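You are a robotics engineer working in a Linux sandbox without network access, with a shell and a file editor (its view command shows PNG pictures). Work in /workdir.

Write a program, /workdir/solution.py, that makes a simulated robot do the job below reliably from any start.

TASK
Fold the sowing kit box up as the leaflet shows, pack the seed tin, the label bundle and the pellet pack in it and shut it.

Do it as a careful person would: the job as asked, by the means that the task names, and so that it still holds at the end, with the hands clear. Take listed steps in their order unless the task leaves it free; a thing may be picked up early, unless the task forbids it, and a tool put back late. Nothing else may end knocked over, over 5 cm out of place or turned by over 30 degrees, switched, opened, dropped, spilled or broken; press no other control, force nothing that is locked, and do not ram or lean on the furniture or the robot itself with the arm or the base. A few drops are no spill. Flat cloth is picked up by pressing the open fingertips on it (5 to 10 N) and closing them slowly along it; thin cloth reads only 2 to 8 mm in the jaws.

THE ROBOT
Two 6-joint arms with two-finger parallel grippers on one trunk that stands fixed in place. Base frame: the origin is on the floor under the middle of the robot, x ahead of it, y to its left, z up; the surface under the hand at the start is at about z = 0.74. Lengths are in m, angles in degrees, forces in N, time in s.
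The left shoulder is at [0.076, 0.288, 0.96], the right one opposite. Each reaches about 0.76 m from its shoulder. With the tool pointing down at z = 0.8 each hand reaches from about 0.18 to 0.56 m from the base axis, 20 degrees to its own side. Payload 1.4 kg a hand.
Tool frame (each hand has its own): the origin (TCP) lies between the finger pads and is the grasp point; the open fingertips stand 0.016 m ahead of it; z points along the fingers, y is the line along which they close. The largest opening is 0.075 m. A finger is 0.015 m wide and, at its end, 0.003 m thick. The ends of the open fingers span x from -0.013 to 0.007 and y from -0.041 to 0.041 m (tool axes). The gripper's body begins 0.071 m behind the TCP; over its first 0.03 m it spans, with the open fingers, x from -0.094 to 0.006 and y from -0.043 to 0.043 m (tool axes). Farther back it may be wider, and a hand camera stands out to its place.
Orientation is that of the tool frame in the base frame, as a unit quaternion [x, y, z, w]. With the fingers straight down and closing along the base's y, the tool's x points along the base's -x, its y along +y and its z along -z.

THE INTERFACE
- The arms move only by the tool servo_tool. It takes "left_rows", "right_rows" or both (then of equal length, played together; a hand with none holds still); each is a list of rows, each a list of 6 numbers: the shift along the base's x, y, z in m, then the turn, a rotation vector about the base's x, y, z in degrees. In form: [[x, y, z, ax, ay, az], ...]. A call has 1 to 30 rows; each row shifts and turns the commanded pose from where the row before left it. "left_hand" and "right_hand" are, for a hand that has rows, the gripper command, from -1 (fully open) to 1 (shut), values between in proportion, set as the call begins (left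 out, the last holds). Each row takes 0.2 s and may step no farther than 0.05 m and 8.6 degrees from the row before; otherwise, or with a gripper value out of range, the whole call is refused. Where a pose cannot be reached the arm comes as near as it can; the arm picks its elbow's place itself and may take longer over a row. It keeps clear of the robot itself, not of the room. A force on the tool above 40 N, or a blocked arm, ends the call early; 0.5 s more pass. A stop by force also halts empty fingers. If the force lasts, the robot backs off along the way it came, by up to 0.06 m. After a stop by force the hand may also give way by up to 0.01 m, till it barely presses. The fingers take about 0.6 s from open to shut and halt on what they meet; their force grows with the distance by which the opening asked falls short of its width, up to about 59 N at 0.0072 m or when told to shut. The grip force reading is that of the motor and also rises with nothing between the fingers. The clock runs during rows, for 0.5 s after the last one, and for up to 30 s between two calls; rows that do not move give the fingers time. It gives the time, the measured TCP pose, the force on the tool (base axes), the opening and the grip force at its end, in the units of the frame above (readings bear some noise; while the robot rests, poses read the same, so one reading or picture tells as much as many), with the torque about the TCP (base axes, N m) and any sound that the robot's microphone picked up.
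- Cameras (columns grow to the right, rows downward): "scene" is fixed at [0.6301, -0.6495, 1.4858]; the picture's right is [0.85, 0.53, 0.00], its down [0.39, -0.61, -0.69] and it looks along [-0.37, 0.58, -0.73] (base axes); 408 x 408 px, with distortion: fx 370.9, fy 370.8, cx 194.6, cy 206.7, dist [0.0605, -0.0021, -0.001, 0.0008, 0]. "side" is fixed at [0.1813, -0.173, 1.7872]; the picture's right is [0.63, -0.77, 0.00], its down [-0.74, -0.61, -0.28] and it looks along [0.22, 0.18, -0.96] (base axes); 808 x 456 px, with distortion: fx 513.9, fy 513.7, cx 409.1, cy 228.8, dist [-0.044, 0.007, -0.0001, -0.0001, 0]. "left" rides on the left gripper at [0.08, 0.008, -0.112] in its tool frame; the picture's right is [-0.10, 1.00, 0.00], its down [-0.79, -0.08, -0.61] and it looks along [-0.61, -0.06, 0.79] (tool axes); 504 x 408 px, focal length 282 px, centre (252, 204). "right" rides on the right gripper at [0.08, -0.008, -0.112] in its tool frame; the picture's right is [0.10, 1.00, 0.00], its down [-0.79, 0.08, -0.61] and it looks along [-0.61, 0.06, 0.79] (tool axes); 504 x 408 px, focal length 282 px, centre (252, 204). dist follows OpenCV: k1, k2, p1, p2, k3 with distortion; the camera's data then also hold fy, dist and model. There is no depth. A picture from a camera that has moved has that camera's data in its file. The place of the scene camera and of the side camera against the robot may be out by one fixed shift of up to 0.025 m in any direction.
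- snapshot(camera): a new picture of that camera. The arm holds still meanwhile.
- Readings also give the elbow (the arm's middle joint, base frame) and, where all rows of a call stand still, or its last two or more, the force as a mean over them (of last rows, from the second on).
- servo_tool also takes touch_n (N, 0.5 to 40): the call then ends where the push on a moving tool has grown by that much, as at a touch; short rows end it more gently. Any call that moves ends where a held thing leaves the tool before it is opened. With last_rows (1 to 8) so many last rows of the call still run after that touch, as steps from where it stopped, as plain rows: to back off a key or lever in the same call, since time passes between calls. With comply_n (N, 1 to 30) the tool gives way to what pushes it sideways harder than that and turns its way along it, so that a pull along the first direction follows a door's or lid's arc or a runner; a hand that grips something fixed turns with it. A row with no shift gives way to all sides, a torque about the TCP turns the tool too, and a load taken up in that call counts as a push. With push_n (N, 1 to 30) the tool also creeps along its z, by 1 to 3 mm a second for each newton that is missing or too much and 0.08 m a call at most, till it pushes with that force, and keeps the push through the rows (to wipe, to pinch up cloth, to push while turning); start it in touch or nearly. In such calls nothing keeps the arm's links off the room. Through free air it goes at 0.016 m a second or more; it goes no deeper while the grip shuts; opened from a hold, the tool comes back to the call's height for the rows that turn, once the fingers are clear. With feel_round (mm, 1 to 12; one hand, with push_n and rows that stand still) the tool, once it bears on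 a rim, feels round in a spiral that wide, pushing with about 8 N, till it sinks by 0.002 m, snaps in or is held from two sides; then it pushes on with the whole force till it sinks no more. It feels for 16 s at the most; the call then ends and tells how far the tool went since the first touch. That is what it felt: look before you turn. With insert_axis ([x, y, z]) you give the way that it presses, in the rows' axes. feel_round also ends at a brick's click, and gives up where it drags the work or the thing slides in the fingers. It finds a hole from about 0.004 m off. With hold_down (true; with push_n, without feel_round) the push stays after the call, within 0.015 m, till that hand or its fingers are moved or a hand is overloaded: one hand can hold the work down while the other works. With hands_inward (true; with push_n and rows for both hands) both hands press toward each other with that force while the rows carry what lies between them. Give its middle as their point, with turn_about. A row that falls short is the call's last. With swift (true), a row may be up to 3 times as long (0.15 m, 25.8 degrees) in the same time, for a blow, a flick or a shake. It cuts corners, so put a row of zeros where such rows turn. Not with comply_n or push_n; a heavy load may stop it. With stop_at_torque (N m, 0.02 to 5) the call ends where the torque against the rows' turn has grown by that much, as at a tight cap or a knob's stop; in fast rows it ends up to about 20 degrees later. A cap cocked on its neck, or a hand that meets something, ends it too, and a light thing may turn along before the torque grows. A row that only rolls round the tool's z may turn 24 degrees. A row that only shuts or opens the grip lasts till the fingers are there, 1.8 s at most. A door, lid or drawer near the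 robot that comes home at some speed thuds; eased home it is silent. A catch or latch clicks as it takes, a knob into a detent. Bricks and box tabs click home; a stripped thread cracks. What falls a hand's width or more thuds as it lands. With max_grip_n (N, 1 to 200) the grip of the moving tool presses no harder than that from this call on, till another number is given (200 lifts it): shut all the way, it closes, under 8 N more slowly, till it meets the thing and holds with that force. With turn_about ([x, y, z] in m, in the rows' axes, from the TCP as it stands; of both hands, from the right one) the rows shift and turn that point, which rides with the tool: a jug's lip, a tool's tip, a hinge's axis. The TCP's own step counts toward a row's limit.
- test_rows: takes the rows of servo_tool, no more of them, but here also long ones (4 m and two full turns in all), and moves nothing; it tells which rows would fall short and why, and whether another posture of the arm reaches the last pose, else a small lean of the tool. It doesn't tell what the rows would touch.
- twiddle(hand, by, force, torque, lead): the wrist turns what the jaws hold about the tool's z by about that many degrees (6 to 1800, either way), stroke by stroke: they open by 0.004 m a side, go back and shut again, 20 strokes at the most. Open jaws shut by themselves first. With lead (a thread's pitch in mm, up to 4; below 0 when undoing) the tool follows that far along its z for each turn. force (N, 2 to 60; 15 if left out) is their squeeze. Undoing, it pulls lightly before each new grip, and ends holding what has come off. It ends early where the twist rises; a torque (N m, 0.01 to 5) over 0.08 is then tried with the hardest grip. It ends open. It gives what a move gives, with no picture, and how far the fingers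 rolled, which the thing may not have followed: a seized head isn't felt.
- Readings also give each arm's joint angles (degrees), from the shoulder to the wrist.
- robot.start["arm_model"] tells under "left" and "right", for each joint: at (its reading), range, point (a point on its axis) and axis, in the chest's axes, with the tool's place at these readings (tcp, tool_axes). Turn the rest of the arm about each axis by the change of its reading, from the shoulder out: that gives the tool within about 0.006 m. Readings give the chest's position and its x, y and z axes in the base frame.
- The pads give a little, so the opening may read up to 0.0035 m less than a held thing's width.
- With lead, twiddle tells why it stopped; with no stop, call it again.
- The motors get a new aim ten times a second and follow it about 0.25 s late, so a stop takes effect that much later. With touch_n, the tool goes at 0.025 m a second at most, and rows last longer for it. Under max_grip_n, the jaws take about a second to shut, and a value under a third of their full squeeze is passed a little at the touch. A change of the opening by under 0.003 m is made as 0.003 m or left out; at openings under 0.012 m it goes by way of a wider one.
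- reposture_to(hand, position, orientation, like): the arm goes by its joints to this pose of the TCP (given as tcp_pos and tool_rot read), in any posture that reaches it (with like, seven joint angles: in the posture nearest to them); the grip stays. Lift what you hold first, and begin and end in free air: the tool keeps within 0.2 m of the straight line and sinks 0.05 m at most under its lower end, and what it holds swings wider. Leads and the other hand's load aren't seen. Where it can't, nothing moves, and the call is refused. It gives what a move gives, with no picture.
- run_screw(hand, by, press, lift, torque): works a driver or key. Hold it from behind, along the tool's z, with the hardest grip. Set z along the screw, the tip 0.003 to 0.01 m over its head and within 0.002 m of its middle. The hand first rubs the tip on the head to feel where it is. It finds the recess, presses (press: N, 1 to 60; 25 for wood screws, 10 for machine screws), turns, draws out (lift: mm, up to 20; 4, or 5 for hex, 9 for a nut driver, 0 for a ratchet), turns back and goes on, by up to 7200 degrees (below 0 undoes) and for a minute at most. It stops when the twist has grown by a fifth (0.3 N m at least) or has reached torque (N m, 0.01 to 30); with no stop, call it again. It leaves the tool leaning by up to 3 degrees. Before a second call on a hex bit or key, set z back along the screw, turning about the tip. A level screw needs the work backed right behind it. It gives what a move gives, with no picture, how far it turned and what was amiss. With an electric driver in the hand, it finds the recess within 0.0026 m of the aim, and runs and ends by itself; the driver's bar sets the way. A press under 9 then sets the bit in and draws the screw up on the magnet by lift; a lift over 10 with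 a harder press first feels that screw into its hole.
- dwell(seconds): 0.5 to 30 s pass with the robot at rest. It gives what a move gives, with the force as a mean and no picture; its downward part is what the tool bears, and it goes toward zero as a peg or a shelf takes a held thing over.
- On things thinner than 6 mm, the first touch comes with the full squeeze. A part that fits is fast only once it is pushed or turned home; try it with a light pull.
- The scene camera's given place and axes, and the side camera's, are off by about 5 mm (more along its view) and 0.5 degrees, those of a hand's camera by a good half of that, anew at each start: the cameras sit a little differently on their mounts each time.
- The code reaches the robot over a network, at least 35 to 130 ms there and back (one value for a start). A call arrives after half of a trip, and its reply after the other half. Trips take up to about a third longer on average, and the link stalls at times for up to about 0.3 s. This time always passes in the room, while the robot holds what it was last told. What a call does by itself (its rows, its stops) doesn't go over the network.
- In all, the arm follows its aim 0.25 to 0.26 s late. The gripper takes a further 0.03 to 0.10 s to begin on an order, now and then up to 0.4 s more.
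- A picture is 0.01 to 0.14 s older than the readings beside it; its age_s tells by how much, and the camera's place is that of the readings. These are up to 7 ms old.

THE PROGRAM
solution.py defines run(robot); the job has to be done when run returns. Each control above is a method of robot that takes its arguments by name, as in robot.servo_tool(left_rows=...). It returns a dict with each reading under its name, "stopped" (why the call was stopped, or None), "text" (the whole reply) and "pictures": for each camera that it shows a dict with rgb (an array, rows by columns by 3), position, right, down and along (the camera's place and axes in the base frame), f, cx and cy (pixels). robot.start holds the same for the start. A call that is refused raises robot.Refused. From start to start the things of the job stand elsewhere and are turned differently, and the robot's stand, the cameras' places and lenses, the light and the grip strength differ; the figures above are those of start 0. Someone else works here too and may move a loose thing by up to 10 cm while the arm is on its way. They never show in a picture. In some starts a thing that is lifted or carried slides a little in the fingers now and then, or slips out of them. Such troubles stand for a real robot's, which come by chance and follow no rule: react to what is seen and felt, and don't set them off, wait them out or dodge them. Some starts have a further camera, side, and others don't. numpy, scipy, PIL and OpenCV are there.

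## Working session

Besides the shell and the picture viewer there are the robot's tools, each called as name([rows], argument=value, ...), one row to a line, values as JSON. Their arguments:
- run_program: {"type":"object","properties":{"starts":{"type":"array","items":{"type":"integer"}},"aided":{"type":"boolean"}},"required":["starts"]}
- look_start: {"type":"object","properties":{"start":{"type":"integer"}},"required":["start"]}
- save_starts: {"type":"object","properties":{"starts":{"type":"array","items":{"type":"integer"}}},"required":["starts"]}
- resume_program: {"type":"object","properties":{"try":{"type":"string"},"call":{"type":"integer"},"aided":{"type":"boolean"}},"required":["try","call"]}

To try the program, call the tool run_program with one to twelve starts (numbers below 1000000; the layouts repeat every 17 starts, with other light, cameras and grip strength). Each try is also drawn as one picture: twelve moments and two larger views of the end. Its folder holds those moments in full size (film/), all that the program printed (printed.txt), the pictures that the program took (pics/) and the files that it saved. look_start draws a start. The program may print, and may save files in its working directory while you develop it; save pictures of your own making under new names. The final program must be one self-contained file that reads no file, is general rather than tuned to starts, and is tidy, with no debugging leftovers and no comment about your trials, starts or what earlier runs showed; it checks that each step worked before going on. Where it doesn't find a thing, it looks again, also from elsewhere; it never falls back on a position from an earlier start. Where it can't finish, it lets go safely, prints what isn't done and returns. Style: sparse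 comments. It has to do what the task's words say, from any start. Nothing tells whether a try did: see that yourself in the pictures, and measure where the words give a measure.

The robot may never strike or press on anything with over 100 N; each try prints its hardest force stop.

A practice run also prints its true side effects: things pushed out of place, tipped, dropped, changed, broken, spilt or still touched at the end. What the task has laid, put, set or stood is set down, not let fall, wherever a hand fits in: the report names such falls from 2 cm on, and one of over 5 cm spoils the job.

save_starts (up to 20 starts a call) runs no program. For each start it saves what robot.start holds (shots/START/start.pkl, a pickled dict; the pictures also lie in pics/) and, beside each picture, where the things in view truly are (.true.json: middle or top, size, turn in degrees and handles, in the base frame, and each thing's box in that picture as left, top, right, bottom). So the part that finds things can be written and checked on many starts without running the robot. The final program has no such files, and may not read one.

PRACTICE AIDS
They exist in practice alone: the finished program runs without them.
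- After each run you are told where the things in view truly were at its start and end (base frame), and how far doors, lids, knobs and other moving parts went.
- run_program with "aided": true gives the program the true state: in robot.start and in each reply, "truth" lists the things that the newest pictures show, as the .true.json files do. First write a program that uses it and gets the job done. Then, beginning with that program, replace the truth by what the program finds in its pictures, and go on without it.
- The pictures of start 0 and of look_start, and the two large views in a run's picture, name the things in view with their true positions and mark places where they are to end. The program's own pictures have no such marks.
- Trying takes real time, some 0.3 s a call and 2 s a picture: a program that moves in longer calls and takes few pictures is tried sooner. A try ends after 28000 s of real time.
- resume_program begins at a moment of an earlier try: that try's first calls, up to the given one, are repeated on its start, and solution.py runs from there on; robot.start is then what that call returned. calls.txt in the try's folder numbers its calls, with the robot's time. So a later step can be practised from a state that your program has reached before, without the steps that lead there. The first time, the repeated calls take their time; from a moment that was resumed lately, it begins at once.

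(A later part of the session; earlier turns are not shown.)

```bash
cd /workdir; cat ss; W=170 ./ss 065_start0 | head -70
```

```text
#!/bin/bash
# short logs of the given runs
for r in "$@"; do for d in /workdir/runs/$r*; do echo "=== $(basename $d)"; grep -E '^[^# ]|^  [a-z]|stopped|CRASH|Error|File' $d/out.txt | cut -c1-${W:-190}; done; done
=== 065_start0
STEP push the left side upright 1
left side right 45.0 0.0 150.0 0.0 hold left [-0.0 150.0 3.0] [-0.00 -0.00 1.00]
LOOK #475 t843 cpu0.5 box 385 -49 1.9 err -1.4 -1.2 -0.2 FW=46 IW=22 LS=86 LFE=83 LBE=83 RS=89 RFE=86 RBE=76 bundle[11 -1]0
STEP roll the front wall over the ears 1
roll 13.8 right -1 0 hold left [-0.0 40.0 3.0] [-0.34 0.37 0.87]
#500 L[3 37 10] w0 f[-1 -0 -0] R[-4 -65 26] w28 f[-0 0 -1] FW=88 WT=60 IW=84 LS=87 LFE=89 RFE=89 stopped in row 1 (right hand): the held thing left the tool; the commande
  squeezed 8.5
#512 L[3 37 9] w0 f[-0 -0 0] R[-4 -76 4] w12 f[1 0 -1] WT=61 IW=119 box 386 -48 2.1 stopped in row 2 (right hand): the held thing left the tool; the commanded pose is now
LOOK #524 t912 cpu1.1 box 385 -50 1.9 err -1.0 -1.8 0.1 FW=52 WT=36(-26) IW=70(+27) LS=87(-5) LFE=85(-2) LBE=83 RS=88(+2) RFE=86 RBE=76 bundle[13 -2]0 t pack[-1 -7]-0
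STEP push the left side upright 2
left side right 45.0 0.0 90.0 0.0 hold left [0.0 150.0 3.0] [0.35 0.35 0.87]
LOOK #541 t946 cpu0.7 box 384 -48 2.1 err -1.7 -0.8 -0.0 FW=52 WT=36 IW=70 LS=87 LFE=85(-4) LBE=83 RS=88 RFE=86 RBE=76 bundle[10 -0]0 t pack[-1 -7]-0
STEP roll the front wall over the ears 2
roll 9.0 right -1 0 hold left [-0.0 40.0 3.0] [-0.34 0.37 0.87]
  squeezed 46.2
LOOK #580 t1003 cpu1.2 box 386 -78 2.5 err 1.5 -31.0 0.6 FW=52(+61) WT=31(-23) IW=70(+34) LS=87 LFE=85 LBE=83 RS=90(-2) RFE=87 RBE=76 bundle[13 -9]2
STEP push the left side upright 3
left side right 270.0 0.0 120.0 0.0 hold left [0.0 150.0 3.0] [0.00 0.26 0.97]
LOOK #598 t1039 cpu0.6 box 384 -47 2.1 err -0.9 -0.4 0.2 FW=52 WT=31 IW=70 LS=87 LFE=85(-5) LBE=83 RS=90 RFE=87 RBE=76 bundle[11 0]0
STEP roll the front wall over the ears 3
roll 10.4 right -1 0 hold left [-0.0 40.0 3.0] [-0.34 0.37 0.87]
  squeezed 46.2
LOOK #635 t1094 cpu1.2 box 386 -78 2.5 err 0.9 -31.2 0.5 FW=52(+60) WT=30(+13) IW=70(+42) LS=87 LFE=85 LBE=83 RS=90(-2) RFE=87 RBE=75 bundle[13 -10]0 t pack[-1 -6]1
STEP push the left side upright 4
left side right 225.0 0.0 150.0 0.0 hold left [-0.0 150.0 3.0] [-0.00 -0.00 1.00]
LOOK #653 t1133 cpu0.6 box 385 -48 1.9 err -0.2 -1.0 0.1 FW=52 WT=30 IW=70 LS=87 LFE=85(+6) LBE=83 RS=90 RFE=87 RBE=75 bundle[11 -1]-0 t pack[-1 -6]1
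STEP roll the front wall over the ears 4
roll 7.0 right -1 0 hold left [-0.0 40.0 3.0] [-0.34 0.37 0.87]
  squeezed 46.2
LOOK #690 t1187 cpu1.2 box 385 -79 2.4 err 0.0 -33.1 0.5 FW=50(+67) WT=35(-32) IW=70(+43) LS=87 LFE=85 LBE=83 RS=90 RFE=87 RBE=75 bundle[13 -10]0 t pack[-0 -7]-0
STEP push the left side upright 5
left side right 0.0 0.0 90.0 0.0 hold left [0.0 150.0 3.0] [0.00 0.50 0.87]
LOOK #707 t1221 cpu0.7 box 383 -47 2.1 err -1.7 -0.8 -0.0 FW=50 WT=35 IW=70 LS=87 LFE=85(-6) LBE=83 RS=90 RFE=87 RBE=75 bundle[11 -0]0 t pack[-0 -7]-0
STEP roll the front wall over the ears 5
roll 9.8 right -1 0 hold left [0.0 40.0 3.0] [-0.34 0.37 0.87]
  squeezed 45.9
LOOK #743 t1275 cpu1.1 box 384 -47 1.8 err -0.7 -0.7 -0.1 FW=49 WT=36(-4) IW=70(+3) LS=87(-3) LFE=85 LBE=83 RS=90 RFE=87 RBE=75 bundle[13 -1]0
STEP push the left side upright 6
left side right 225.0 0.0 150.0 0.0 hold left [-0.0 150.0 3.0] [-0.00 -0.00 1.00]
LOOK #761 t1313 cpu0.5 box 384 -47 1.9 err 0.3 -1.3 -0.0 FW=49 WT=36 IW=70 LS=87(-2) LFE=85(+7) LBE=83 RS=89 RFE=87 RBE=75 bundle[12 -1]0
STEP roll the front wall over the ears 6
roll 5.1 right -1 -10 hold left [-0.0 40.0 3.0] [-0.46 0.49 0.74]
  squeezed 46.6
LOOK #799 t1371 cpu1.1 box 384 -78 2.7 err 0.3 -31.3 0.6 FW=52(+58) WT=30(+13) IW=70(+39) LS=86(-4) LFE=84 LBE=80(+3) RS=90(-3) RFE=87 RBE=75 bundle[13 -10]-0 t pack[-1 -
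STEP push the left side upright 7
left side right 90.0 0.0 90.0 0.0 hold left [0.0 150.0 3.0] [0.00 0.50 0.87]
LOOK #816 t1404 cpu0.6 box 381 -47 2.3 err -1.7 -1.7 0.1 FW=52 WT=30 IW=70 LS=86(+2) LFE=84 LBE=80 RS=90 RFE=87 RBE=75 bundle[11 -0]-0 t pack[-1 -8]0
STEP roll the front wall over the ears 7
roll 10.1 right -1 0 hold left [-0.0 40.0 3.0] [-0.34 0.37 0.87]
  squeezed 46.6
LOOK #855 t1461 cpu1.0 box 383 -76 2.8 err 0.5 -30.9 0.7 FW=52(+58) WT=31(+23) IW=70(+30) LS=87 LFE=85 LBE=80 RS=90(-3) RFE=87 RBE=75 bundle[14 -9]0 t pack[1 -6]-2
STEP push the left side upright 8
left side right 90.0 0.0 150.0 0.0 hold left [-0.0 150.0 3.0] [-0.00 -0.00 1.00]
LOOK #873 t1500 cpu0.5 box 382 -47 2.3 err -0.4 -1.9 0.2 FW=52 WT=31 IW=70 LS=87(-3) LFE=85(+7) LBE=80 RS=90 RFE=87 RBE=75 bundle[11 -1]-0 t pack[1 -6]-2
STEP roll the front wall over the ears 8
roll 2.7 right -1 0 hold left [0.0 40.0 3.0] [-0.34 0.37 0.87]
  squeezed 46.6
LOOK #912 t1557 cpu0.9 box 383 -76 2.8 err 0.8 -31.6 0.7 FW=52(+60) WT=32(+17) IW=70(+34) LS=87(-2) LFE=85 LBE=80 RS=90 RFE=87 RBE=75 ed tin[0 -9] bundle[14 -10]0
STEP push the left side upright 9
left side right 180.0 0.0 90.0 0.0 hold left [-0.0 150.0 3.0] [0.00 0.50 0.87]
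LOOK #929 t1592 cpu0.6 box 380 -45 2.5 err -1.9 -1.0 0.4 FW=52 WT=32 IW=70 LS=87(+2) LFE=85(+5) LBE=80 RS=90 RFE=87 RBE=75 bundle[11 -1]-1
STEP roll the front wall over the ears 9
roll 1.1 right -1 0 hold left [-0.0 40.0 3.0] [-0.34 0.37 0.87]
  squeezed 45.9
LOOK #967 t1646 cpu1.0 box 382 -75 2.9 err 1.2 -31.2 0.7 FW=52(+56) WT=29(+15) IW=70(+38) LS=87 LFE=85 LBE=80 RS=90(-3) RFE=87 RBE=75 bundle[14 -10]0 t pack[-0 -7]0
STEP push the left side upright 10
left side right 0.0 0.0 120.0 0.0 hold left [0.0 150.0 3.0] [0.00 0.26 0.97]
LOOK #986 t1683 cpu0.5 box 380 -45 2.5 err -1.4 -1.6 0.2 FW=52 WT=29 IW=70 LS=87 LFE=85(-4) LBE=80 RS=90 RFE=87 RBE=75 bundle[11 -1]-0 t pack[-0 -7]0
STEP roll the front wall over the ears 10
```

```bash
cd /workdir && sed -n '/^#47[6-9]\|^roll 13.8/,/^LOOK #524/p' runs/065_start0/out.txt | grep -v "^      err" | cut -c1-150 | head -60; sed -n '/^roll 9.0/,/^LOOK #580/p' runs/065_start0/out.txt | cut -c1-150 | head -60
```

```text
roll 13.8 right -1 0 hold left [-0.0 40.0 3.0] [-0.34 0.37 0.87]
#476 R[-33 -334 239] w0 f[0 -0 0] 
#477 L[1 44 77] w0 f[-0 0 -0] 
#478 L[2 41 18] w0 f[1 -1 -1] 
#479 L[1 40 13] w0 f[-1 -0 -1] 
#480 L[4 36 15] w0 f[1 -2 0] 
#481 L[0 41 7] w0 f[2 -1 -6] 
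#482 L[-1 44 4] w0 f[-1 2 -12] 
#483 R[-1 -173 121] w56 f[2 -0 1] 
#484 R[1 -172 63] w56 f[1 0 -1]  box 386 -48 2.0
#485 L[-1 44 4] w0 f[-0 1 -9] R[1 -157 59] w56 f[-1 0 -0] FW=47
#486 L[-0 45 4] w0 f[-2 2 -9] R[-2 -151 62] w56 f[-2 -0 1] FW=51 LS=85
#487 L[-1 45 4] w0 f[-1 2 -12] R[-2 -142 66] w56 f[1 0 0] FW=57 LFE=84 RFE=87
#488 L[-1 45 4] w0 f[-1 2 -11] R[-2 -133 73] w56 f[0 0 1] FW=63 LS=84 LFE=85
#489 L[-1 44 4] w0 f[-1 2 -9] R[-1 -120 79] w56 f[0 1 1] FW=71 WT=2 LFE=86 RS=88 RFE=88
#490 L[-1 44 4] w0 f[-2 1 -9] R[-1 -102 78] w56 f[1 1 -0] FW=79 WT=4 IW=26 LFE=88 RFE=89
#491 L[-2 44 4] w0 f[0 1 -11] R[-1 -90 75] w56 f[1 1 -1] FW=85 WT=5 IW=30 LFE=89
#492 L[-2 44 4] w0 f[-0 -0 -12] R[-1 -93 61] w56 f[-0 1 -2] FW=89 WT=6 IW=32 LFE=90 RFE=90
#493 L[-2 44 4] w0 f[-1 1 -11] R[-1 -89 60] w56 f[-1 2 -3] FW=90 WT=8 IW=34
#494 L[-2 43 4] w0 f[0 1 -8] R[-1 -87 57] w56 f[-1 2 -4] FW=91 WT=10 IW=39 LFE=91
#495 L[-2 43 4] w0 f[-1 0 -10] R[-1 -83 50] w56 f[0 1 -7] WT=16 IW=52
#496 L[-2 43 4] w0 f[-1 0 -10] R[-1 -76 43] w50 f[-0 1 -6] WT=31 IW=60 LFE=92
#497 L[-1 44 5] w0 f[0 0 -10] R[-2 -68 37] w43 f[-0 1 -5] WT=51 IW=59 LFE=94
#498 L[-1 44 4] w0 f[0 1 -12] R[-4 -60 32] w33 f[0 3 -6] FW=90 WT=55 IW=70 LS=86
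#499 L[-1 42 5] w0 f[-1 0 -11] R[-4 -61 29] w30 f[1 5 -6] WT=57 IW=77 LFE=93
#500 L[3 37 10] w0 f[-1 -0 -0] R[-4 -65 26] w28 f[-0 0 -1] FW=88 WT=60 IW=84 LS=87 LFE=89 RFE=89 stopped in row 1 (right hand): the held thing left th
#501 L[-1 41 4] w0 f[1 -3 -14] R[-4 -62 22] w27 f[-0 4 -6] FW=90 WT=61 IW=85 LFE=92 RFE=90
#502 L[-1 42 4] w0 f[0 -1 -14] R[-4 -63 17] w27 f[0 2 -4] WT=62 IW=88
#503 L[-2 43 3] w0 f[-0 -0 -14] R[-3 -75 16] w8 f[3 -1 -1] WT=66 IW=114 LS=88 LFE=90
#504 R[-3 -75 16] w8 f[1 -0 -3] 
#505 R[-3 -75 16] w8 f[1 0 -4] 
  squeezed 8.5
#506 R[-3 -74 16] w13 f[1 -1 -3] WT=63 IW=110
#507 R[-3 -74 16] w13 f[1 -0 -4] 
#508 L[-2 43 3] w0 f[1 0 -15] R[-3 -73 6] w13 f[-0 -0 -3] WT=62 IW=114
#509 L[-2 43 3] w0 f[-1 -0 -15] R[-3 -75 2] w13 f[2 1 -3] IW=117
#510 L[-2 43 3] w0 f[0 -1 -16] R[-4 -76 3] w14 f[-1 4 -4] IW=118
#511 L[-2 43 3] w0 f[-0 0 -15] R[-4 -76 3] w15 f[1 5 -6] 
#512 L[3 37 9] w0 f[-0 -0 0] R[-4 -76 4] w12 f[1 0 -1] WT=61 IW=119 box 386 -48 2.1 stopped in row 2 (right hand): the held thing left the tool; the c
#513 L[-1 43 3] w0 f[0 -1 -17] R[-3 -75 2] w12 f[0 0 -4]  box 386 -48 1.9
#514 L[-1 43 3] w0 f[-0 -1 -16] R[-3 -75 2] w12 f[-2 1 -4] IW=118
#515 L[-1 43 3] w0 f[-0 -2 -16] R[-3 -74 2] w12 f[-2 -2 0] WT=60 IW=116
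#516 R[-3 -73 2] w12 f[1 0 1] 
#517 R[-3 -71 2] w60 f[-0 -1 0] FW=83 WT=43 IW=87 LFE=89 RFE=89
#518 R[-3 -71 2] w60 f[0 -1 0] 
#519 R[-3 -73 82] w60 f[-2 -0 -0] FW=52 WT=36 IW=70 LS=87 LFE=85 RFE=86
#520 L[-7 50 68] w0 f[0 1 1] 
#521 L[-67 134 231] w0 f[0 0 -0] 
#523 R[-70 -118 236] w0 f[-1 0 0]  box 386 -48 1.8
LOOK #524 t912 cpu1.1 box 385 -50 1.9 err -1.0 -1.8 0.1 FW=52 WT=36(-26) IW=70(+27) LS=87(-5) LFE=85(-2) LBE=83 RS=88(+2) RFE=86 RBE=76 bundle[13 -2]0
roll 9.0 right -1 0 hold left [-0.0 40.0 3.0] [-0.34 0.37 0.87]
#542 R[-33 -331 241] w0 f[0 -1 0]  box 386 -47 2.0
#543 L[-2 44 67] w0 f[-1 0 -0]  box 386 -47 1.9
#544 L[-2 43 10] w0 f[0 0 -1] 
#545 L[2 40 11] w0 f[1 -1 -0] 
#546 L[2 38 12] w0 f[0 -1 -1] 
#547 L[0 42 6] w0 f[1 -1 -8] 
#548 L[-2 44 3] w0 f[1 -0 -17] 
#549 R[-1 -81 108] w75 f[-1 -0 -1] 
#550 R[-0 -80 49] w75 f[1 -0 0] 
#551 L[-2 44 3] w0 f[1 1 -15] R[-1 -68 45] w75 f[0 1 -1] FW=55
      err 0 1 [-1 -0 -1] slid [-0 -0 0] ff [0.0 0.5 0.4] felt [-0.2 0.6 0.1]
#552 L[-2 44 3] w0 f[2 -1 -16] R[-2 -57 50] w75 f[0 1 1] FW=68 LS=86 LFE=87 RFE=87
      err 12 16 [0 -3 -1] slid [0 0 0] ff [-0.0 1.8 0.9] felt [-0.2 0.7 1.3]
#553 L[-2 44 3] w0 f[1 -1 -17] R[-2 -44 53] w75 f[1 3 2] FW=87 LFE=89 RFE=89
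      err 27 29 [0 -5 -1] slid [0 -0 0] ff [0.0 3.7 0.6] felt [-0.1 1.5 1.3]
#554 L[-2 44 4] w0 f[-0 -1 -14] R[-1 -57 48] w66 f[-1 1 -0] FW=75 LFE=88 RS=87 RFE=88
      err 32 33 [-0 4 2] slid [-0 -1 0] ff [0.0 1.1 0.4] felt [-0.3 0.3 0.9]
#555 L[-1 44 4] w0 f[1 -1 -17] R[-3 -73 39] w54 f[1 -0 1] FW=62 LFE=86 RFE=87
      err 36 40 [2 15 5] slid [1 -0 0] ff [0.0 -2.1 -0.2] felt [-0.4 0.2 0.3]
#556 L[-1 45 3] w0 f[0 -0 -16] R[-3 -75 32] w47 f[2 4 -6] FW=61 WT=27 IW=90 LS=87 RFE=86
      err 49 51 [2 12 -2] slid [1 0 0] ff [0.0 -0.1 -3.9] felt [-0.4 3.9 -5.6]
#557 L[-2 43 4] w0 f[1 -1 -14] R[-3 -74 30] w47 f[-1 4 -10] FW=64 WT=26 IW=94 LS=89 LFE=88 RS=89 RFE=88
      err 60 58 [1 6 -7] slid [0 -2 0] ff [0.0 0.0 -4.0] felt [-0.5 5.0 -9.1]
#558 L[-2 42 4] w0 f[1 -3 -15] R[-3 -74 29] w47 f[-2 4 -12] 
      err 60 58 [1 6 -7] slid [0 -2 0] ff [0.0 0.0 -4.0] felt [-0.4 6.2 -11.8]
#559 L[-2 41 4] w0 f[0 -3 -15] R[-3 -74 29] w47 f[1 5 -13] 
      err 60 58 [1 5 -7] slid [0 -3 0] ff [0.0 0.0 -4.0] felt [-0.3 6.2 -11.7]
#560 L[-1 45 3] w0 f[0 -0 -16] R[-2 -77 30] w46 f[-1 1 -6] WT=22 IW=99
#561 R[-2 -77 30] w46 f[-2 -0 -6] FW=63
#562 R[-2 -78 30] w46 f[-1 1 -6] LS=90 RS=90
  squeezed 46.2
#563 R[-2 -77 30] w46 f[1 -0 -6] WT=21 IW=100
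#564 R[-2 -78 30] w46 f[2 1 -6] 
#565 L[-1 45 3] w0 f[1 1 -15] R[-3 -77 29] w46 f[2 2 -13] FW=65 WT=19 IW=102 LFE=93 RFE=93
#566 L[-1 45 3] w0 f[1 0 -16] R[-3 -75 28] w46 f[1 1 -14] FW=68 LS=92 LFE=99 RS=92 RFE=99
#567 L[-1 45 3] w0 f[-0 -0 -16] R[-3 -74 28] w46 f[0 3 -17] FW=70 WT=18 IW=104 LFE=100 RFE=100
#568 L[-1 45 3] w0 f[1 -0 -16] R[-3 -74 28] w46 f[0 3 -15] FW=71 box 386 -47 2.0
#569 L[-1 45 3] w0 f[-0 -1 -17] R[-2 -76 27] w46 f[-0 -0 -16] FW=69 WT=21 IW=100 LFE=89 RS=91 RFE=89
#570 L[-1 45 3] w0 f[-1 -1 -16] R[-2 -78 28] w46 f[0 -1 -15] FW=65 WT=22 LS=91
#571 L[-1 45 3] w0 f[0 -1 -16] R[-2 -80 28] w46 f[1 1 -12] FW=62 LFE=88 RFE=88
#572 R[-2 -80 30] w46 f[-1 -0 0] 
#573 R[-2 -80 30] w60 f[-0 -1 -0] FW=52 WT=31 IW=70 LS=87 LFE=85 RS=90 RFE=87 box 386 -47 1.9
#574 R[-2 -80 30] w60 f[-1 0 0] 
#575 R[-0 -78 109] w60 f[-0 -1 0] 
#576 L[-7 52 67] w0 f[-0 0 1]  box 385 -47 2.0
#577 L[-67 136 231] w0 f[0 0 1] 
#579 R[-68 -117 237] w0 f[-1 0 0] 
LOOK #580 t1003 cpu1.2 box 386 -78 2.5 err 1.5 -31.0 0.6 FW=52(+61) WT=31(-23) IW=70(+34) LS=87 LFE=85 LBE=83 RS=90(-2) RFE=87 RBE=76 bundle[13 -9]2
```

```bash
cd /workdir && for f in runs/0[3-6]*/out.txt; do m=$(grep -o "WT=[0-9]*" $f | sed 's/WT=//' | sort -n | tail -1); if [ -n "$m" ] && [ "$m" -gt 50 ]; then echo -n "$(dirname $f | xargs basename):$m "; fi; done; echo; cat runs/046_start0/out.txt | cut -c1-140 | head -50
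```

```text
037_start0:58 040_start0:59 042_start0:61 043_start0:97 044_start0:69 045_start0:75 046_start0:87 047_start0:87 048_start0:86 049_start0:86 050_start0:86 051_start0:86 052_start0:86 053_start0:86 054_start0:86 055_start0:86 056_start0:86 057_start0:86 063_start0:97 063_start4:59 065_start0:66 066_start4:69 
== box 399 90 16.2 FW=90 WT=75 IW=104 LS=89 LFE=90 LBE=82 RS=90 RFE=90 RBE=80
#415 L[9 85 6] w0 f[-2 1 0] R[5 -78 74] w35 f[2 1 1]
#416 L[26 59 100] w0 f[-0 1 0] RS=89 RBE=81 box 423 84 9.0
#417 L[39 264 267] w0 f[-0 1 0] 
free side [89.6 75.4 103.5] tab [-0.00 -69.08 2.08]
right [-0.00 -0.17 0.98] [-0.00 -0.98 -0.17]
#419 R[-14 -63 121] w0 f[-0 -0 -0] 
#420 R[-14 -63 62] w0 f[2 1 -1] 
#421 R[-16 -63 53] w0 f[-0 -1 -5] WT=80 IW=99
#422 R[-16 -64 53] w0 f[-1 -2 -8] WT=81 IW=98 heard: click, click
6 side [89.5 80.6 98.4] tab [0.00 -69.03 1.48]
#424 R[-16 -65 52] w0 f[-2 -3 -11] 
10 side [89.5 80.6 98.4] tab [0.00 -69.03 1.48]
#426 R[-17 -64 51] w0 f[2 -0 -15] 
15 side [89.5 81.1 98.0] tab [0.00 -69.11 1.42]
#428 R[-17 -64 49] w0 f[0 -2 -20] WT=85 IW=94
20 side [89.5 85.2 93.9] tab [-0.00 -69.04 0.94]
#430 R[-18 -64 49] w0 f[0 -1 -21] WT=86 IW=93
26 side [89.6 86.5 92.6] tab [-0.00 -69.03 0.77]
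#432 R[-20 -66 116] w0 f[-1 1 1] FW=89 WT=87 IW=92
#433 R[-130 -452 241] w0 f[-1 0 0]  box 423 84 8.9
free STALE scene [89.4 86.6 92.5] tab [-0.00 -69.03 0.79]
later STALE scene [89.4 86.6 92.5] tab [-0.00 -69.03 0.79]
```

```bash
cd /workdir && sed -n '/^roll /,/^LOOK/p' runs/066_start4/out.txt | grep -v "^      err" | grep -E "WT=|IW=|FW=|squeezed|roll|LOOK|stopped" | cut -c1-150 | head -40; W=120 ./ss 066 | tail -12
```

```text
roll 14.5 right -1 0 hold left [-30.0 40.0 3.0] [-0.50 0.03 0.87]
#646 L[-33 44 3] w0 f[0 1 -13] R[2 -149 60] w56 f[-1 -1 1] FW=50 RFE=83
#647 L[-32 44 3] w0 f[-0 2 -12] R[1 -143 68] w56 f[1 -1 2] FW=54 LS=86 LFE=85 RS=84
#648 L[-32 44 3] w0 f[-1 1 -12] R[1 -133 72] w56 f[0 0 0] FW=62 LFE=86 RFE=84
#649 L[-33 43 3] w0 f[-1 2 -11] R[2 -121 78] w55 f[-0 0 1] FW=69 WT=2 LFE=87 RS=83 RFE=86
#650 L[-33 43 3] w0 f[-1 2 -13] R[2 -106 78] w56 f[2 1 0] FW=77 WT=3 IW=25 LFE=88 RFE=87
#651 L[-32 44 3] w0 f[-0 1 -12] R[2 -91 76] w56 f[3 2 -1] FW=85 WT=4 IW=28 LFE=89 RFE=89
#652 L[-33 43 3] w0 f[0 -0 -12] R[2 -93 60] w56 f[4 1 -2] FW=90 WT=5 IW=31 LFE=90 RFE=90
#653 L[-33 43 3] w0 f[-0 1 -12] R[2 -89 58] w56 f[-1 2 -3] FW=91 WT=8 IW=34 RFE=91
#654 L[-33 43 3] w0 f[0 -0 -11] R[2 -88 58] w55 f[-1 4 -2] WT=9
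#655 L[-33 41 4] w0 f[-1 -0 -12] R[2 -87 57] w55 f[-0 5 -3] WT=11 IW=37 box 444 -43 3.9
#656 L[-33 40 4] w0 f[-0 -1 -14] R[2 -85 53] w56 f[0 2 -7] WT=15 IW=45 LFE=91
#657 L[-33 41 4] w0 f[1 -2 -11] R[2 -76 46] w49 f[-1 4 -7] WT=38 IW=48 LFE=96 RFE=94
#658 L[-33 41 4] w0 f[1 -2 -12] R[2 -72 43] w46 f[0 4 -6] WT=50 IW=47 LFE=100 RFE=96
#659 L[-32 41 3] w0 f[0 -0 -12] R[-1 -56 36] w39 f[-1 1 -5] WT=57 IW=53 LFE=94 RS=85 RFE=95
#660 L[-27 39 9] w0 f[0 1 -0] R[-0 -61 36] w33 f[-1 0 1] FW=88 WT=58 IW=65 LFE=91 RS=86 RFE=91 box 445 -43 3.9 stopped in row 2 (right hand): the held
#661 L[-33 42 2] w0 f[-0 0 -14] R[-0 -57 34] w33 f[-2 4 -6] FW=91 WT=59 LFE=94 RFE=94
#662 L[-33 40 3] w0 f[0 -2 -15] R[-1 -58 32] w31 f[1 4 -7] IW=72
#663 L[-26 39 9] w0 f[0 -0 -0] R[-0 -62 32] w28 f[-1 1 0] FW=87 WT=60 IW=79 LFE=89 RFE=89 box 445 -44 3.9 stopped in row 1 (right hand): the held thin
#664 L[-32 38 3] w0 f[1 -2 -14] R[-0 -60 29] w28 f[1 3 -6] FW=91 LS=87 LFE=93 RS=87 RFE=93 box 445 -43 3.9
#665 L[-32 38 3] w0 f[0 -2 -14] R[0 -61 22] w28 f[-0 1 -4] FW=90 WT=64 IW=83
#666 L[-33 39 3] w0 f[-1 -0 -14] R[1 -63 16] w28 f[0 0 -3] FW=88 WT=63 IW=91 LS=88 LFE=89 RS=88 RFE=89 box 445 -43 4.0
#667 L[-33 40 2] w0 f[-0 1 -13] R[2 -74 14] w8 f[2 -0 -3] FW=90 WT=69 IW=111 LFE=90 RFE=90
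#669 R[2 -74 14] w8 f[0 0 -2] IW=112
  squeezed 8.5
#670 R[2 -72 14] w13 f[0 0 -2] WT=65 IW=110
#672 L[-33 40 2] w0 f[-0 -0 -14] R[2 -71 5] w13 f[-0 -0 -4] WT=64 IW=112
#673 L[-33 40 2] w0 f[0 -0 -13] R[1 -72 4] w12 f[0 2 -5] IW=115
#674 L[-33 40 2] w0 f[-0 -0 -13] R[1 -74 4] w14 f[0 4 -5] IW=116
#676 L[-27 36 9] w0 f[-1 -1 -0] R[0 -71 6] w13 f[-0 1 0] WT=59 IW=118 box 447 -43 4.1 stopped in row 2 (right hand): the held thing left the tool; the
#677 L[-32 41 2] w0 f[-0 -0 -13] R[2 -72 4] w13 f[-1 2 -6] WT=60 box 446 -43 4.0
#678 L[-27 37 9] w0 f[-1 0 -0] R[2 -73 6] w13 f[0 -0 0] WT=59 IW=117 box 447 -44 3.9 stopped in row 2 (right hand): the held thing left the tool; the 
#679 L[-34 41 2] w0 f[-0 1 -14] R[2 -73 3] w12 f[3 1 -6] WT=60
#680 L[-34 41 2] w0 f[-0 0 -15] R[1 -71 4] w13 f[-2 -2 -0] IW=116
#682 R[2 -69 5] w60 f[-1 -1 -1] FW=85 WT=46 IW=89 LFE=89 RFE=89
#684 R[0 -71 84] w60 f[-3 -0 1] FW=52 WT=38 IW=70 LFE=86 RS=85 RFE=84
LOOK #689 t1271 cpu1.1 box 445 -40 3.9 err 0.4 2.7 0.0 FW=52(-2) WT=38(+38) IW=70(-43) LS=88(-4) LFE=86(-2) LBE=71 RS=85(+2) RFE=84 RBE=78
roll 9.9 right -1 0 hold left [-30.0 40.0 3.0] [0.04 0.67 0.74]
#716 L[-34 39 3] w0 f[0 0 -16] R[3 -67 46] w75 f[1 1 -0] FW=52
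#717 L[-34 39 3] w0 f[1 -2 -17] R[2 -55 52] w75 f[-2 1 0] FW=68 LFE=87 RS=84 RFE=86
roll 10.4 right -1 0 hold left [-30.0 40.0 3.0] [-0.17 0.19 0.97]
  squeezed 45.9
LOOK #802 t1448 cpu1.0 box 447 -73 4.4 err 3.9 -31.2 0.6 FW=52(+58) WT=30(+11) IW=70(-33) LS=92(-2) LFE=88 LBE=70 RS=85 
STEP push the right side upright 5
right side right 270.0 42.0 30.0 0.0 hold left [0.0 150.0 3.0] [-0.00 -0.00 1.00]
LOOK #818 t1478 cpu0.4 box 442 -45 4.2 err -0.6 -3.1 0.3 FW=47(+5) WT=30 IW=62(+8) LS=92 LFE=88 LBE=70 RS=61(+5) RFE=80(
STEP fold the right side up 1
right side right -1 -40 0 10 hold left [-10.0 100.0 3.0] [-0.17 0.20 0.97]
#845 L[-11 101 6] w0 f[-1 0 -0] R[85 8 41] w19 f[-0 1 -1] BW=0 LS=90 RS=80 RFE=81 box 421 -47 -4.1 stopped in row 1 (rig
TROUBLE stopped in row 1 (right hand): the arm was blocked (hand on something outside); the commanded pose is now the me
LOOK #855 t1536 cpu1.0 box 398 -42 -6.8 err 1.9 -0.5 0.2 FW=47 WT=30 IW=62 LS=90 LFE=88 LBE=70 RS=78 RFE=80(+4) RBE=78
STOPPED
```

```bash
cd /workdir && grep -E "WT=|IW=|FW=" runs/043_start0/out.txt | cut -c1-130 | head -40; echo; grep -n -E "WT=(8[0-9]|9[0-9])" runs/063_start0/out.txt | head -3
```

```text
== box 398 87 15.9 FW=50 WT=1 IW=21 LS=86 LFE=84 LBE=82 RS=88 RFE=86 RBE=81
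#337 L[-8 100 2] w0 f[0 1 -10] R[6 -143 71] w56 f[2 1 -1] FW=56 LS=85
#338 L[-8 101 2] w0 f[0 1 -8] R[8 -133 75] w56 f[-2 1 1] FW=62 LS=84 LFE=85 RFE=87
#339 L[-9 100 2] w0 f[-1 1 -8] R[8 -122 78] w56 f[0 1 -0] FW=69 WT=2 IW=22 LFE=86
#340 L[-8 100 2] w0 f[-1 1 -8] R[8 -109 80] w56 f[-1 -0 -1] FW=76 LFE=87 RFE=88
#341 L[-8 100 2] w0 f[-1 2 -8] R[6 -96 77] w56 f[0 -0 -0] FW=84 WT=3 IW=25 LFE=89 RFE=89
#342 L[-8 100 2] w0 f[-0 1 -9] R[3 -98 61] w56 f[1 1 -2] FW=86 WT=4 IW=27
#343 L[-8 100 1] w0 f[-1 0 -8] R[3 -92 62] w56 f[1 0 -1] FW=90 LFE=90 RFE=90
#344 L[-8 100 2] w0 f[-0 2 -8] R[3 -89 60] w56 f[-1 2 -3] FW=91 WT=7 IW=31
#345 L[-8 100 2] w0 f[-1 -1 -7] R[3 -88 60] w56 f[2 4 -2] WT=8 IW=33 LFE=91
#346 L[-8 99 2] w0 f[-1 0 -8] R[3 -85 58] w56 f[1 3 -3] WT=11 IW=38
#347 L[-9 99 2] w0 f[-0 -1 -8] R[3 -83 54] w56 f[0 4 -5] WT=14 IW=44 RS=87 box 398 87 15.9
#348 L[-9 99 2] w0 f[-2 0 -7] R[3 -78 50] w56 f[-1 4 -4] WT=27 IW=46 LFE=92 RFE=91
#349 L[-9 98 2] w0 f[-1 -2 -8] R[5 -68 43] w50 f[1 3 -4] WT=48 IW=44 LFE=94 RFE=92
#350 L[-9 99 2] w0 f[-1 -1 -8] R[6 -60 40] w44 f[3 2 -3] WT=58 LS=85 LFE=95
#351 L[-9 100 2] w0 f[-2 2 -8] R[6 -55 38] w38 f[2 3 -5] WT=62 IW=47 LS=86 box 398 87 16.0
#352 L[-8 99 2] w0 f[-0 -0 -8] R[6 -54 37] w38 f[3 4 -5] WT=66 RS=88
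#353 L[-8 99 2] w0 f[-1 -0 -10] R[6 -56 35] w36 f[0 3 -6] WT=68 IW=49 LS=87 LFE=94
#354 L[-8 99 2] w0 f[-1 -1 -10] R[6 -57 31] w33 f[-2 3 -5] FW=90 WT=76 IW=51 LS=88 LFE=93
#355 L[-5 93 5] w0 f[0 1 -0] R[7 -61 30] w29 f[-3 -1 -2] FW=87 WT=86 IW=52 LS=89 LFE=89 RS=89 RFE=89 box 398 89 16.0 stopped in ro
#356 L[-7 96 1] w0 f[0 -2 -14] R[4 -57 18] w33 f[-1 3 -2] FW=90 WT=95 IW=49 LS=90 LFE=90 RS=90 RFE=90 box 398 90 16.1
#357 L[-7 96 1] w0 f[0 -1 -14] R[4 -61 15] w25 f[0 2 -4] FW=89 WT=97 IW=58
#358 L[-3 92 5] w0 f[0 -1 -0] R[6 -65 18] w22 f[-1 0 1] FW=88 WT=86 IW=76 stopped in row 1 (right hand): the held thing left the t
#359 L[-5 98 1] w0 f[1 1 -14] R[5 -65 15] w22 f[-0 -1 -2] FW=89 WT=88 IW=75
#360 L[-5 98 1] w0 f[-0 0 -14] R[5 -66 16] w20 f[-1 -0 -3] FW=90 WT=80 IW=84
#361 L[-6 98 1] w0 f[1 -0 -15] R[5 -66 16] w20 f[-3 -2 -3] WT=79 IW=86
#362 L[-6 98 1] w0 f[-0 1 -13] R[6 -69 17] w18 f[0 -1 -2] WT=76 IW=91 BW=1 box 398 90 16.1 tilt1
#363 L[-6 99 1] w0 f[-2 2 -14] R[6 -70 18] w17 f[-0 -1 -3] WT=73 IW=96
#364 L[-6 99 0] w0 f[0 3 -15] R[6 -72 20] w16 f[1 -1 -3] WT=71 IW=101 BW=2 box 398 91 16.2 tilt2
#365 L[-6 99 0] w0 f[-1 2 -15] R[6 -74 17] w15 f[3 -1 -4] WT=69 IW=104 BW=1 box 398 91 16.2 tilt1
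#366 L[-7 99 0] w0 f[-1 3 -15] R[6 -75 16] w15 f[2 -1 -4] IW=106 BW=0 box 398 91 16.2
#367 L[-6 99 0] w0 f[-2 3 -12] R[6 -76 15] w14 f[-0 -3 -6] IW=107
#368 L[-7 98 0] w0 f[-3 2 -15] R[6 -76 15] w14 f[4 -1 -3] IW=108
#369 L[-6 99 0] w0 f[-1 2 -15] R[6 -77 15] w14 f[-0 -4 -4] WT=70 LS=89
#370 R[6 -77 16] w11 f[6 -2 -4] WT=69 IW=111

672:#484 L[-1 39 5] w0 f[2 -3 -15] R[-2 -62 24] w30 f[-0 0 -4] WT=85 IW=52 LS=89 LFE=93 RFE=91
674:#485 L[-1 40 4] w0 f[1 -3 -16] R[-2 -65 22] w28 f[2 1 -4] FW=89 WT=92 IW=53 LFE=90 RFE=90
676:#486 L[-1 40 4] w0 f[2 -3 -16] R[-2 -67 20] w25 f[1 0 -4] FW=88 WT=96 IW=55 LS=90 RS=90
```

```bash
cd /workdir && sed -n '/^#47[5-9]/,/^#492/p' runs/063_start0/out.txt | cut -c1-150 | head -44; echo; sed -n '/^#493/,/^#503/p' runs/065_start0/out.txt | grep err | cut -c1-150; echo;  sed -n '/^#60[3-9]/,/^#620/p' runs/063_start4/out.txt | grep -v err | cut -c1-150 | head -20
```

```text
#475 L[-1 42 5] w0 f[-1 1 -7] R[-4 -92 58] w56 f[0 2 -2] FW=90 WT=6 IW=31 LFE=90 RFE=90
      err 29 28 [1 9 8] slid [-0 -0 0] ff [0.0 -0.0 -2.8] felt [-0.3 2.1 -3.1]
#476 L[-1 41 6] w0 f[-1 2 -7] R[-4 -89 56] w56 f[1 2 -6] WT=9 IW=36 box 385 -46 2.9
      err 32 32 [1 9 6] slid [-0 -1 0] ff [0.0 -1.2 -4.0] felt [-0.3 2.8 -4.4]
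#477 L[-0 41 6] w0 f[-2 2 -8] R[-4 -86 52] w56 f[-0 3 -6] FW=91 WT=14 IW=46 LFE=91
      err 37 36 [1 10 2] slid [-0 -2 0] ff [0.0 -3.6 -4.8] felt [-0.1 3.3 -6.7]
#478 L[-1 40 6] w0 f[-2 2 -7] R[-4 -81 45] w56 f[1 3 -7] WT=30 IW=49
      err 41 41 [0 7 1] slid [-1 -2 0] ff [0.0 -4.6 -4.4] felt [0.1 3.9 -7.1]
#479 L[-2 39 6] w0 f[-2 1 -7] R[-4 -72 38] w46 f[-0 2 -5] WT=56 IW=47 LS=86 LFE=94
      err 46 46 [0 3 1] slid [-1 -3 0] ff [0.0 -5.7 -3.3] felt [-0.3 2.5 -5.8]
#480 L[-1 41 6] w0 f[-1 2 -7] R[-4 -60 35] w38 f[0 1 -3] FW=90 WT=66 IW=45 LS=87
      err 51 49 [1 -7 -2] slid [-1 -2 0] ff [0.0 -3.8 -2.8] felt [-0.4 1.6 -4.9]
#481 L[-1 41 5] w0 f[-3 1 -8] R[-4 -59 33] w36 f[0 2 -4] WT=69 IW=49
      err 53 51 [1 -7 -2] slid [-1 -1 0] ff [0.0 -2.2 -3.2] felt [-0.2 2.3 -5.4]
#482 L[4 35 12] w0 f[0 -1 0] R[-2 -61 33] w35 f[-0 1 -2] WT=71 IW=50 LFE=93 box 384 -46 2.3 stopped in row 1 (right hand): the held thing left the too
#483 L[-1 39 4] w0 f[1 -4 -15] R[-2 -60 26] w33 f[2 3 -6] WT=79 IW=51 LS=88 LFE=92 RS=89
      err 55 54 [1 -9 2] slid [-1 -3 0] ff [0.0 -0.6 -3.7] felt [-0.4 2.3 -4.1]
#484 L[-1 39 5] w0 f[2 -3 -15] R[-2 -62 24] w30 f[-0 0 -4] WT=85 IW=52 LS=89 LFE=93 RFE=91
      err 58 56 [1 -9 -0] slid [-1 -3 0] ff [0.0 0.0 -4.0] felt [-0.2 1.4 -4.0]
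#485 L[-1 40 4] w0 f[1 -3 -16] R[-2 -65 22] w28 f[2 1 -4] FW=89 WT=92 IW=53 LFE=90 RFE=90
      err 60 58 [0 -6 -0] slid [-1 -2 0] ff [0.0 0.0 -4.0] felt [-0.1 0.3 -3.6]
#486 L[-1 40 4] w0 f[2 -3 -16] R[-2 -67 20] w25 f[1 0 -4] FW=88 WT=96 IW=55 LS=90 RS=90
      err 62 60 [-0 -6 -1] slid [-2 -2 0] ff [0.0 0.0 -4.0] felt [0.2 -0.3 -4.0]
#487 L[-2 40 4] w0 f[1 -2 -16] R[-1 -70 19] w22 f[1 -1 -4] FW=89 WT=97 IW=61
      err 64 62 [-1 -5 -1] slid [-2 -2 0] ff [0.0 0.0 -4.0] felt [0.1 -0.9 -4.2]
#488 L[-1 40 3] w0 f[2 -2 -17] R[-2 -71 19] w21 f[0 0 -7] WT=96 IW=63
      err 66 63 [-1 -6 -3] slid [-2 -2 0] ff [0.0 0.0 -4.0] felt [0.4 -1.9 -5.2]
#489 L[-0 42 3] w0 f[3 -2 -16] R[-1 -71 19] w20 f[0 -1 -7] FW=90 WT=91 IW=68
      err 67 64 [0 -6 -3] slid [-1 -0 0] ff [0.0 0.0 -4.0] felt [0.7 -3.0 -6.4]
#490 L[-1 41 3] w0 f[3 -2 -16] R[-2 -71 19] w21 f[2 -0 -8] WT=90 IW=70
      err 68 64 [-0 -7 -4] slid [-1 -1 0] ff [0.0 0.0 -4.0] felt [1.0 -3.8 -7.6]
#491 L[-0 42 3] w0 f[1 -2 -16] R[-1 -71 19] w21 f[-1 -2 -10] WT=89
      err 68 64 [0 -6 -4] slid [-1 -0 0] ff [0.0 0.0 -4.0] felt [1.3 -4.7 -8.9]
#492 L[-1 42 3] w0 f[1 0 -16] R[-1 -72 19] w21 f[3 -2 -11] IW=71

      err 29 28 [-1 9 7] slid [-1 -1 0] ff [-0.0 0.0 -2.8] felt [-0.4 2.5 -3.4]
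      err 32 36 [-2 9 5] slid [-1 -2 0] ff [0.0 -1.2 -4.0] felt [-0.4 3.1 -4.7]
      err 42 40 [-1 8 -2] slid [-1 -2 0] ff [-0.0 -4.4 -4.7] felt [-0.4 3.0 -8.1]
      err 45 45 [-1 6 0] slid [-1 -1 0] ff [0.0 -5.1 -4.1] felt [-0.9 2.4 -7.5]
      err 49 50 [1 1 2] slid [-0 -1 0] ff [-0.0 -4.8 -3.3] felt [-1.2 1.6 -5.9]
      err 54 54 [2 -5 -0] slid [-0 -1 0] ff [0.0 -1.0 -3.6] felt [-1.2 3.5 -5.9]
      err 58 55 [2 -6 -5] slid [-0 -2 0] ff [0.0 0.0 -4.0] felt [-1.0 4.1 -8.3]
      err 59 58 [3 -6 2] slid [0 -3 0] ff [0.0 0.0 -4.0] felt [-0.9 2.7 -6.4]
      err 60 60 [3 -5 5] slid [0 -2 0] ff [0.0 0.0 -4.0] felt [-0.5 0.8 -3.9]

#603 L[-33 43 3] w0 f[-1 1 -9] R[4 -94 76] w56 f[0 1 -2] FW=84 WT=4 IW=26 LFE=89 RFE=88
#604 L[-33 42 3] w0 f[-1 -0 -13] R[3 -96 62] w56 f[-1 1 -2] FW=86 WT=5 IW=30 RFE=89
#605 L[-33 43 3] w0 f[-0 -1 -14] R[3 -91 61] w55 f[-1 1 -2] FW=91 WT=6 IW=29 LFE=90 RFE=90
#606 L[-32 43 3] w0 f[-0 0 -11] R[3 -88 59] w55 f[-1 2 -3] WT=9 IW=34 LFE=91 RFE=91
#607 L[-33 42 3] w0 f[-0 0 -12] R[2 -86 57] w55 f[1 4 -3] WT=11 IW=37 LS=83 LFE=92 RFE=92
#608 L[-32 42 3] w0 f[1 -1 -12] R[2 -83 54] w56 f[-1 2 -6] WT=14 IW=45 LFE=95 RFE=94
#609 L[-33 41 3] w0 f[-1 -1 -10] R[2 -79 50] w55 f[-1 4 -6] FW=92 WT=22 IW=47 LFE=106 RFE=104
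#610 L[-32 41 4] w0 f[-0 -1 -11] R[2 -73 43] w52 f[-1 4 -6] WT=44 LFE=107 RS=82 RFE=105
#611 L[-32 41 4] w0 f[-1 -1 -13] R[2 -64 45] w41 f[-2 2 -6] WT=47 IW=46 LFE=105 RS=83
#612 L[-32 41 4] w0 f[-1 -0 -13] R[2 -64 45] w41 f[1 5 -10] 
#613 L[-32 41 4] w0 f[-1 -2 -12] R[2 -63 44] w41 f[2 6 -13] 
#614 L[-32 40 4] w0 f[-0 -2 -12] R[2 -63 43] w41 f[-0 8 -16] WT=48
#615 L[-32 40 4] w0 f[-1 -3 -11] R[2 -63 43] w41 f[0 9 -18] IW=47 LS=84 RS=84
#616 L[-32 40 4] w0 f[-0 -3 -13] R[2 -62 43] w38 f[1 8 -18] WT=49 IW=48 RFE=104 box 444 -44 3.9
#617 L[-32 40 4] w0 f[-1 -5 -11] R[2 -62 42] w38 f[1 8 -17] 
#618 R[2 -66 38] w13 f[0 7 -17] FW=90 WT=42 IW=110 LS=86 LFE=91 RS=86 RFE=91 box 444 -43 3.9
#619 R[2 -66 37] w13 f[-0 7 -16] FW=91 WT=43
#620 L[-32 42 3] w0 f[0 0 -13] R[2 -69 34] w13 f[1 2 -13] FW=90 WT=50 IW=114 LS=87 RS=87
```

```bash
cd /workdir && for s in 0 4 6 8 16; do echo == $s; grep -E "^STEP|^LOOK" runs/063_start$s/out.txt | awk '/^STEP/{st=$0} /^LOOK/{o=""; for(i=1;i<=NF;i++) if ($i ~ /^(LS|RS|FW)=/) o=o" "$i; print substr(st,6,32) o}' | sed 's/([+-][0-9]*)//g' | grep -E "fold|turn|push" | tr '\n' ';' | sed 's/the //g' | cut -c1-900; echo; done; sed -n '/^STEP fold the left side/,/^LOOK/p' runs/063_start0/out.txt | grep -E "LS=" | cut -c1-130 | tail -14;  sed -n '/^STEP fold the right side/,/^LOOK/p' runs/063_start0/out.txt | grep -E "RS=" | cut -c1-130 | tail -14
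```

```text
== 0
fold left side up 1 LS=87 RS=16;fold right side up 1 LS=87 RS=90;turn left front ear in 1 LS=82 RS=90;turn right front ear in 1 LS=84 RS=82;turn left back ear in 1 LS=82 RS=82;turn right back ear in 1 LS=82 RS=80;push left side upright 1 LS=86 RS=80;push right side upright 1 LS=86 RS=90;fold front wall up 1 FW=47 LS=84 RS=81;push left side upright 2 FW=47 LS=86 RS=81;push right side upright 2 FW=46 LS=86 RS=89;

== 4
fold left side up 1 LS=92 RS=26;fold right side up 1 LS=92 RS=85;turn left front ear in 1 LS=92 RS=85;turn left front ear in 2 LS=81 RS=85;turn right front ear in 1 LS=84 RS=75;turn left back ear in 1 LS=89 RS=75;turn right back ear in 1 LS=89 RS=71;push right side upright 1 LS=89 RS=86;fold front wall up 1 FW=47 LS=84 RS=82;push right side upright 2 FW=45 LS=84 RS=85;fold front wall up 2 FW=15 LS=86 RS=84;fold front wall up 3 FW=15 LS=85 RS=84;fold front wall up 4 FW=15 LS=85 RS=84;fold front wall up 5 FW=15 LS=85 RS=84;fold front wall up 6 FW=15 LS=85 RS=84;fold front wall up 7 FW=15 LS=85 RS=84;fold front wall up 8 FW=15 LS=84 RS=84;

== 6

== 8

== 16

#145 L[38 61 4] w0 f[-3 2 -14] R[-93 -0 34] w36 f[4 -1 -1] LS=47 box 386 -46 2.1
#146 L[38 61 3] w0 f[-2 1 -14] R[-91 -1 36] w33 f[5 0 -0] LS=51 box 386 -46 2.0
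#147 L[36 61 3] w0 f[-4 -0 -14] R[-86 -1 40] w30 f[5 1 -1] LS=61 box 387 -46 2.0
#148 L[36 61 4] w0 f[-4 1 -15] R[-71 1 43] w21 f[5 0 -1] LS=88
#149 L[36 61 3] w0 f[-3 0 -15] R[-59 1 42] w21 f[4 2 -2] LS=106
#150 L[37 61 4] w0 f[-4 0 -14] R[-51 3 36] w21 f[4 2 -4] LS=122
#151 L[37 61 3] w0 f[-1 -0 -15] R[-44 3 31] w20 f[4 2 -6] LS=136 LFE=-2 LBE=-2
#152 L[37 61 4] w0 f[-2 0 -15] R[-43 3 28] w20 f[4 3 -9] LS=140 LFE=-9 LBE=-9
#153 L[36 61 3] w0 f[-3 1 -14] R[-41 3 26] w20 f[6 1 -14] LS=144 LFE=-18 LBE=-18
#154 L[36 61 3] w0 f[-2 0 -14] R[-40 3 23] w20 f[6 0 -15] LS=147 LFE=-29 LBE=-29
#155 L[35 61 3] w0 f[-4 1 -15] R[-39 4 21] w20 f[6 2 -18] LS=151 LFE=-43 LBE=-42 box 387 -46 2.1
#156 L[35 61 3] w0 f[-5 -0 -14] R[-37 4 17] w20 f[5 1 -17] LS=160 LFE=-74 LBE=-74
#157 L[39 61 4] w0 f[-1 1 -14] R[-81 0 93] w40 f[0 1 0] LS=87 LFE=-35 LBE=-35
LOOK #162 t332 cpu1.2 box 385 -47 2.1 err -2.5 -0.9 0.0 LS=87 LFE=-35 LBE=-35 RS=16 bundle[11 -1]0
#185 L[-12 102 4] w0 f[2 -0 -14] R[43 3 28] w21 f[-5 2 -5] RS=140 RFE=-7 RBE=-7 box 385 -46 2.0
#186 L[-12 102 4] w0 f[3 -2 -14] R[42 3 27] w21 f[-5 4 -6] RS=141 RFE=-9 RBE=-9
#187 L[-12 101 4] w0 f[4 -2 -15] R[41 3 26] w21 f[-6 3 -8] RS=142 RFE=-11 RBE=-11
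#188 L[-12 101 4] w0 f[4 -2 -14] R[40 3 25] w21 f[-5 2 -10] RS=144 RFE=-15 RBE=-15 box 385 -46 1.9
#189 L[-12 101 4] w0 f[4 -2 -13] R[40 4 25] w21 f[-6 3 -11] RS=145 RFE=-17 RBE=-18
#190 L[-12 101 4] w0 f[5 -1 -14] R[39 4 24] w21 f[-5 5 -15] RS=146 RFE=-20 RBE=-20
#191 L[-12 101 4] w0 f[5 -2 -15] R[39 4 23] w21 f[-5 3 -15] RS=147 RFE=-23 RBE=-23
#192 L[-12 100 4] w0 f[4 -2 -14] R[37 3 21] w21 f[-5 4 -17] RS=148 RFE=-26 RBE=-27
#193 L[-12 101 4] w0 f[3 -3 -15] R[36 3 21] w21 f[-6 4 -17] RS=149 RFE=-29 RBE=-30
#194 L[-12 100 4] w0 f[4 -3 -15] R[35 3 19] w21 f[-5 6 -19] RS=150 RFE=-32 RBE=-33
#195 L[-12 101 4] w0 f[2 -3 -15] R[35 3 19] w20 f[-6 5 -20] RS=151 RFE=-36 RBE=-37
#196 L[-12 100 4] w0 f[4 -1 -14] R[34 3 18] w21 f[-5 5 -18] RS=153 RFE=-42 RBE=-42
#197 L[-14 102 3] w0 f[-0 1 -15] R[75 1 91] w40 f[1 -0 1] RS=90 RFE=-20 RBE=-20
LOOK #202 t392 cpu1.1 box 385 -47 1.7 err -0.1 -0.6 -0.2 LS=87 LFE=-35 LBE=-35 RS=90 RFE=-20 RBE=-20 bundle[12 -1]-0
```

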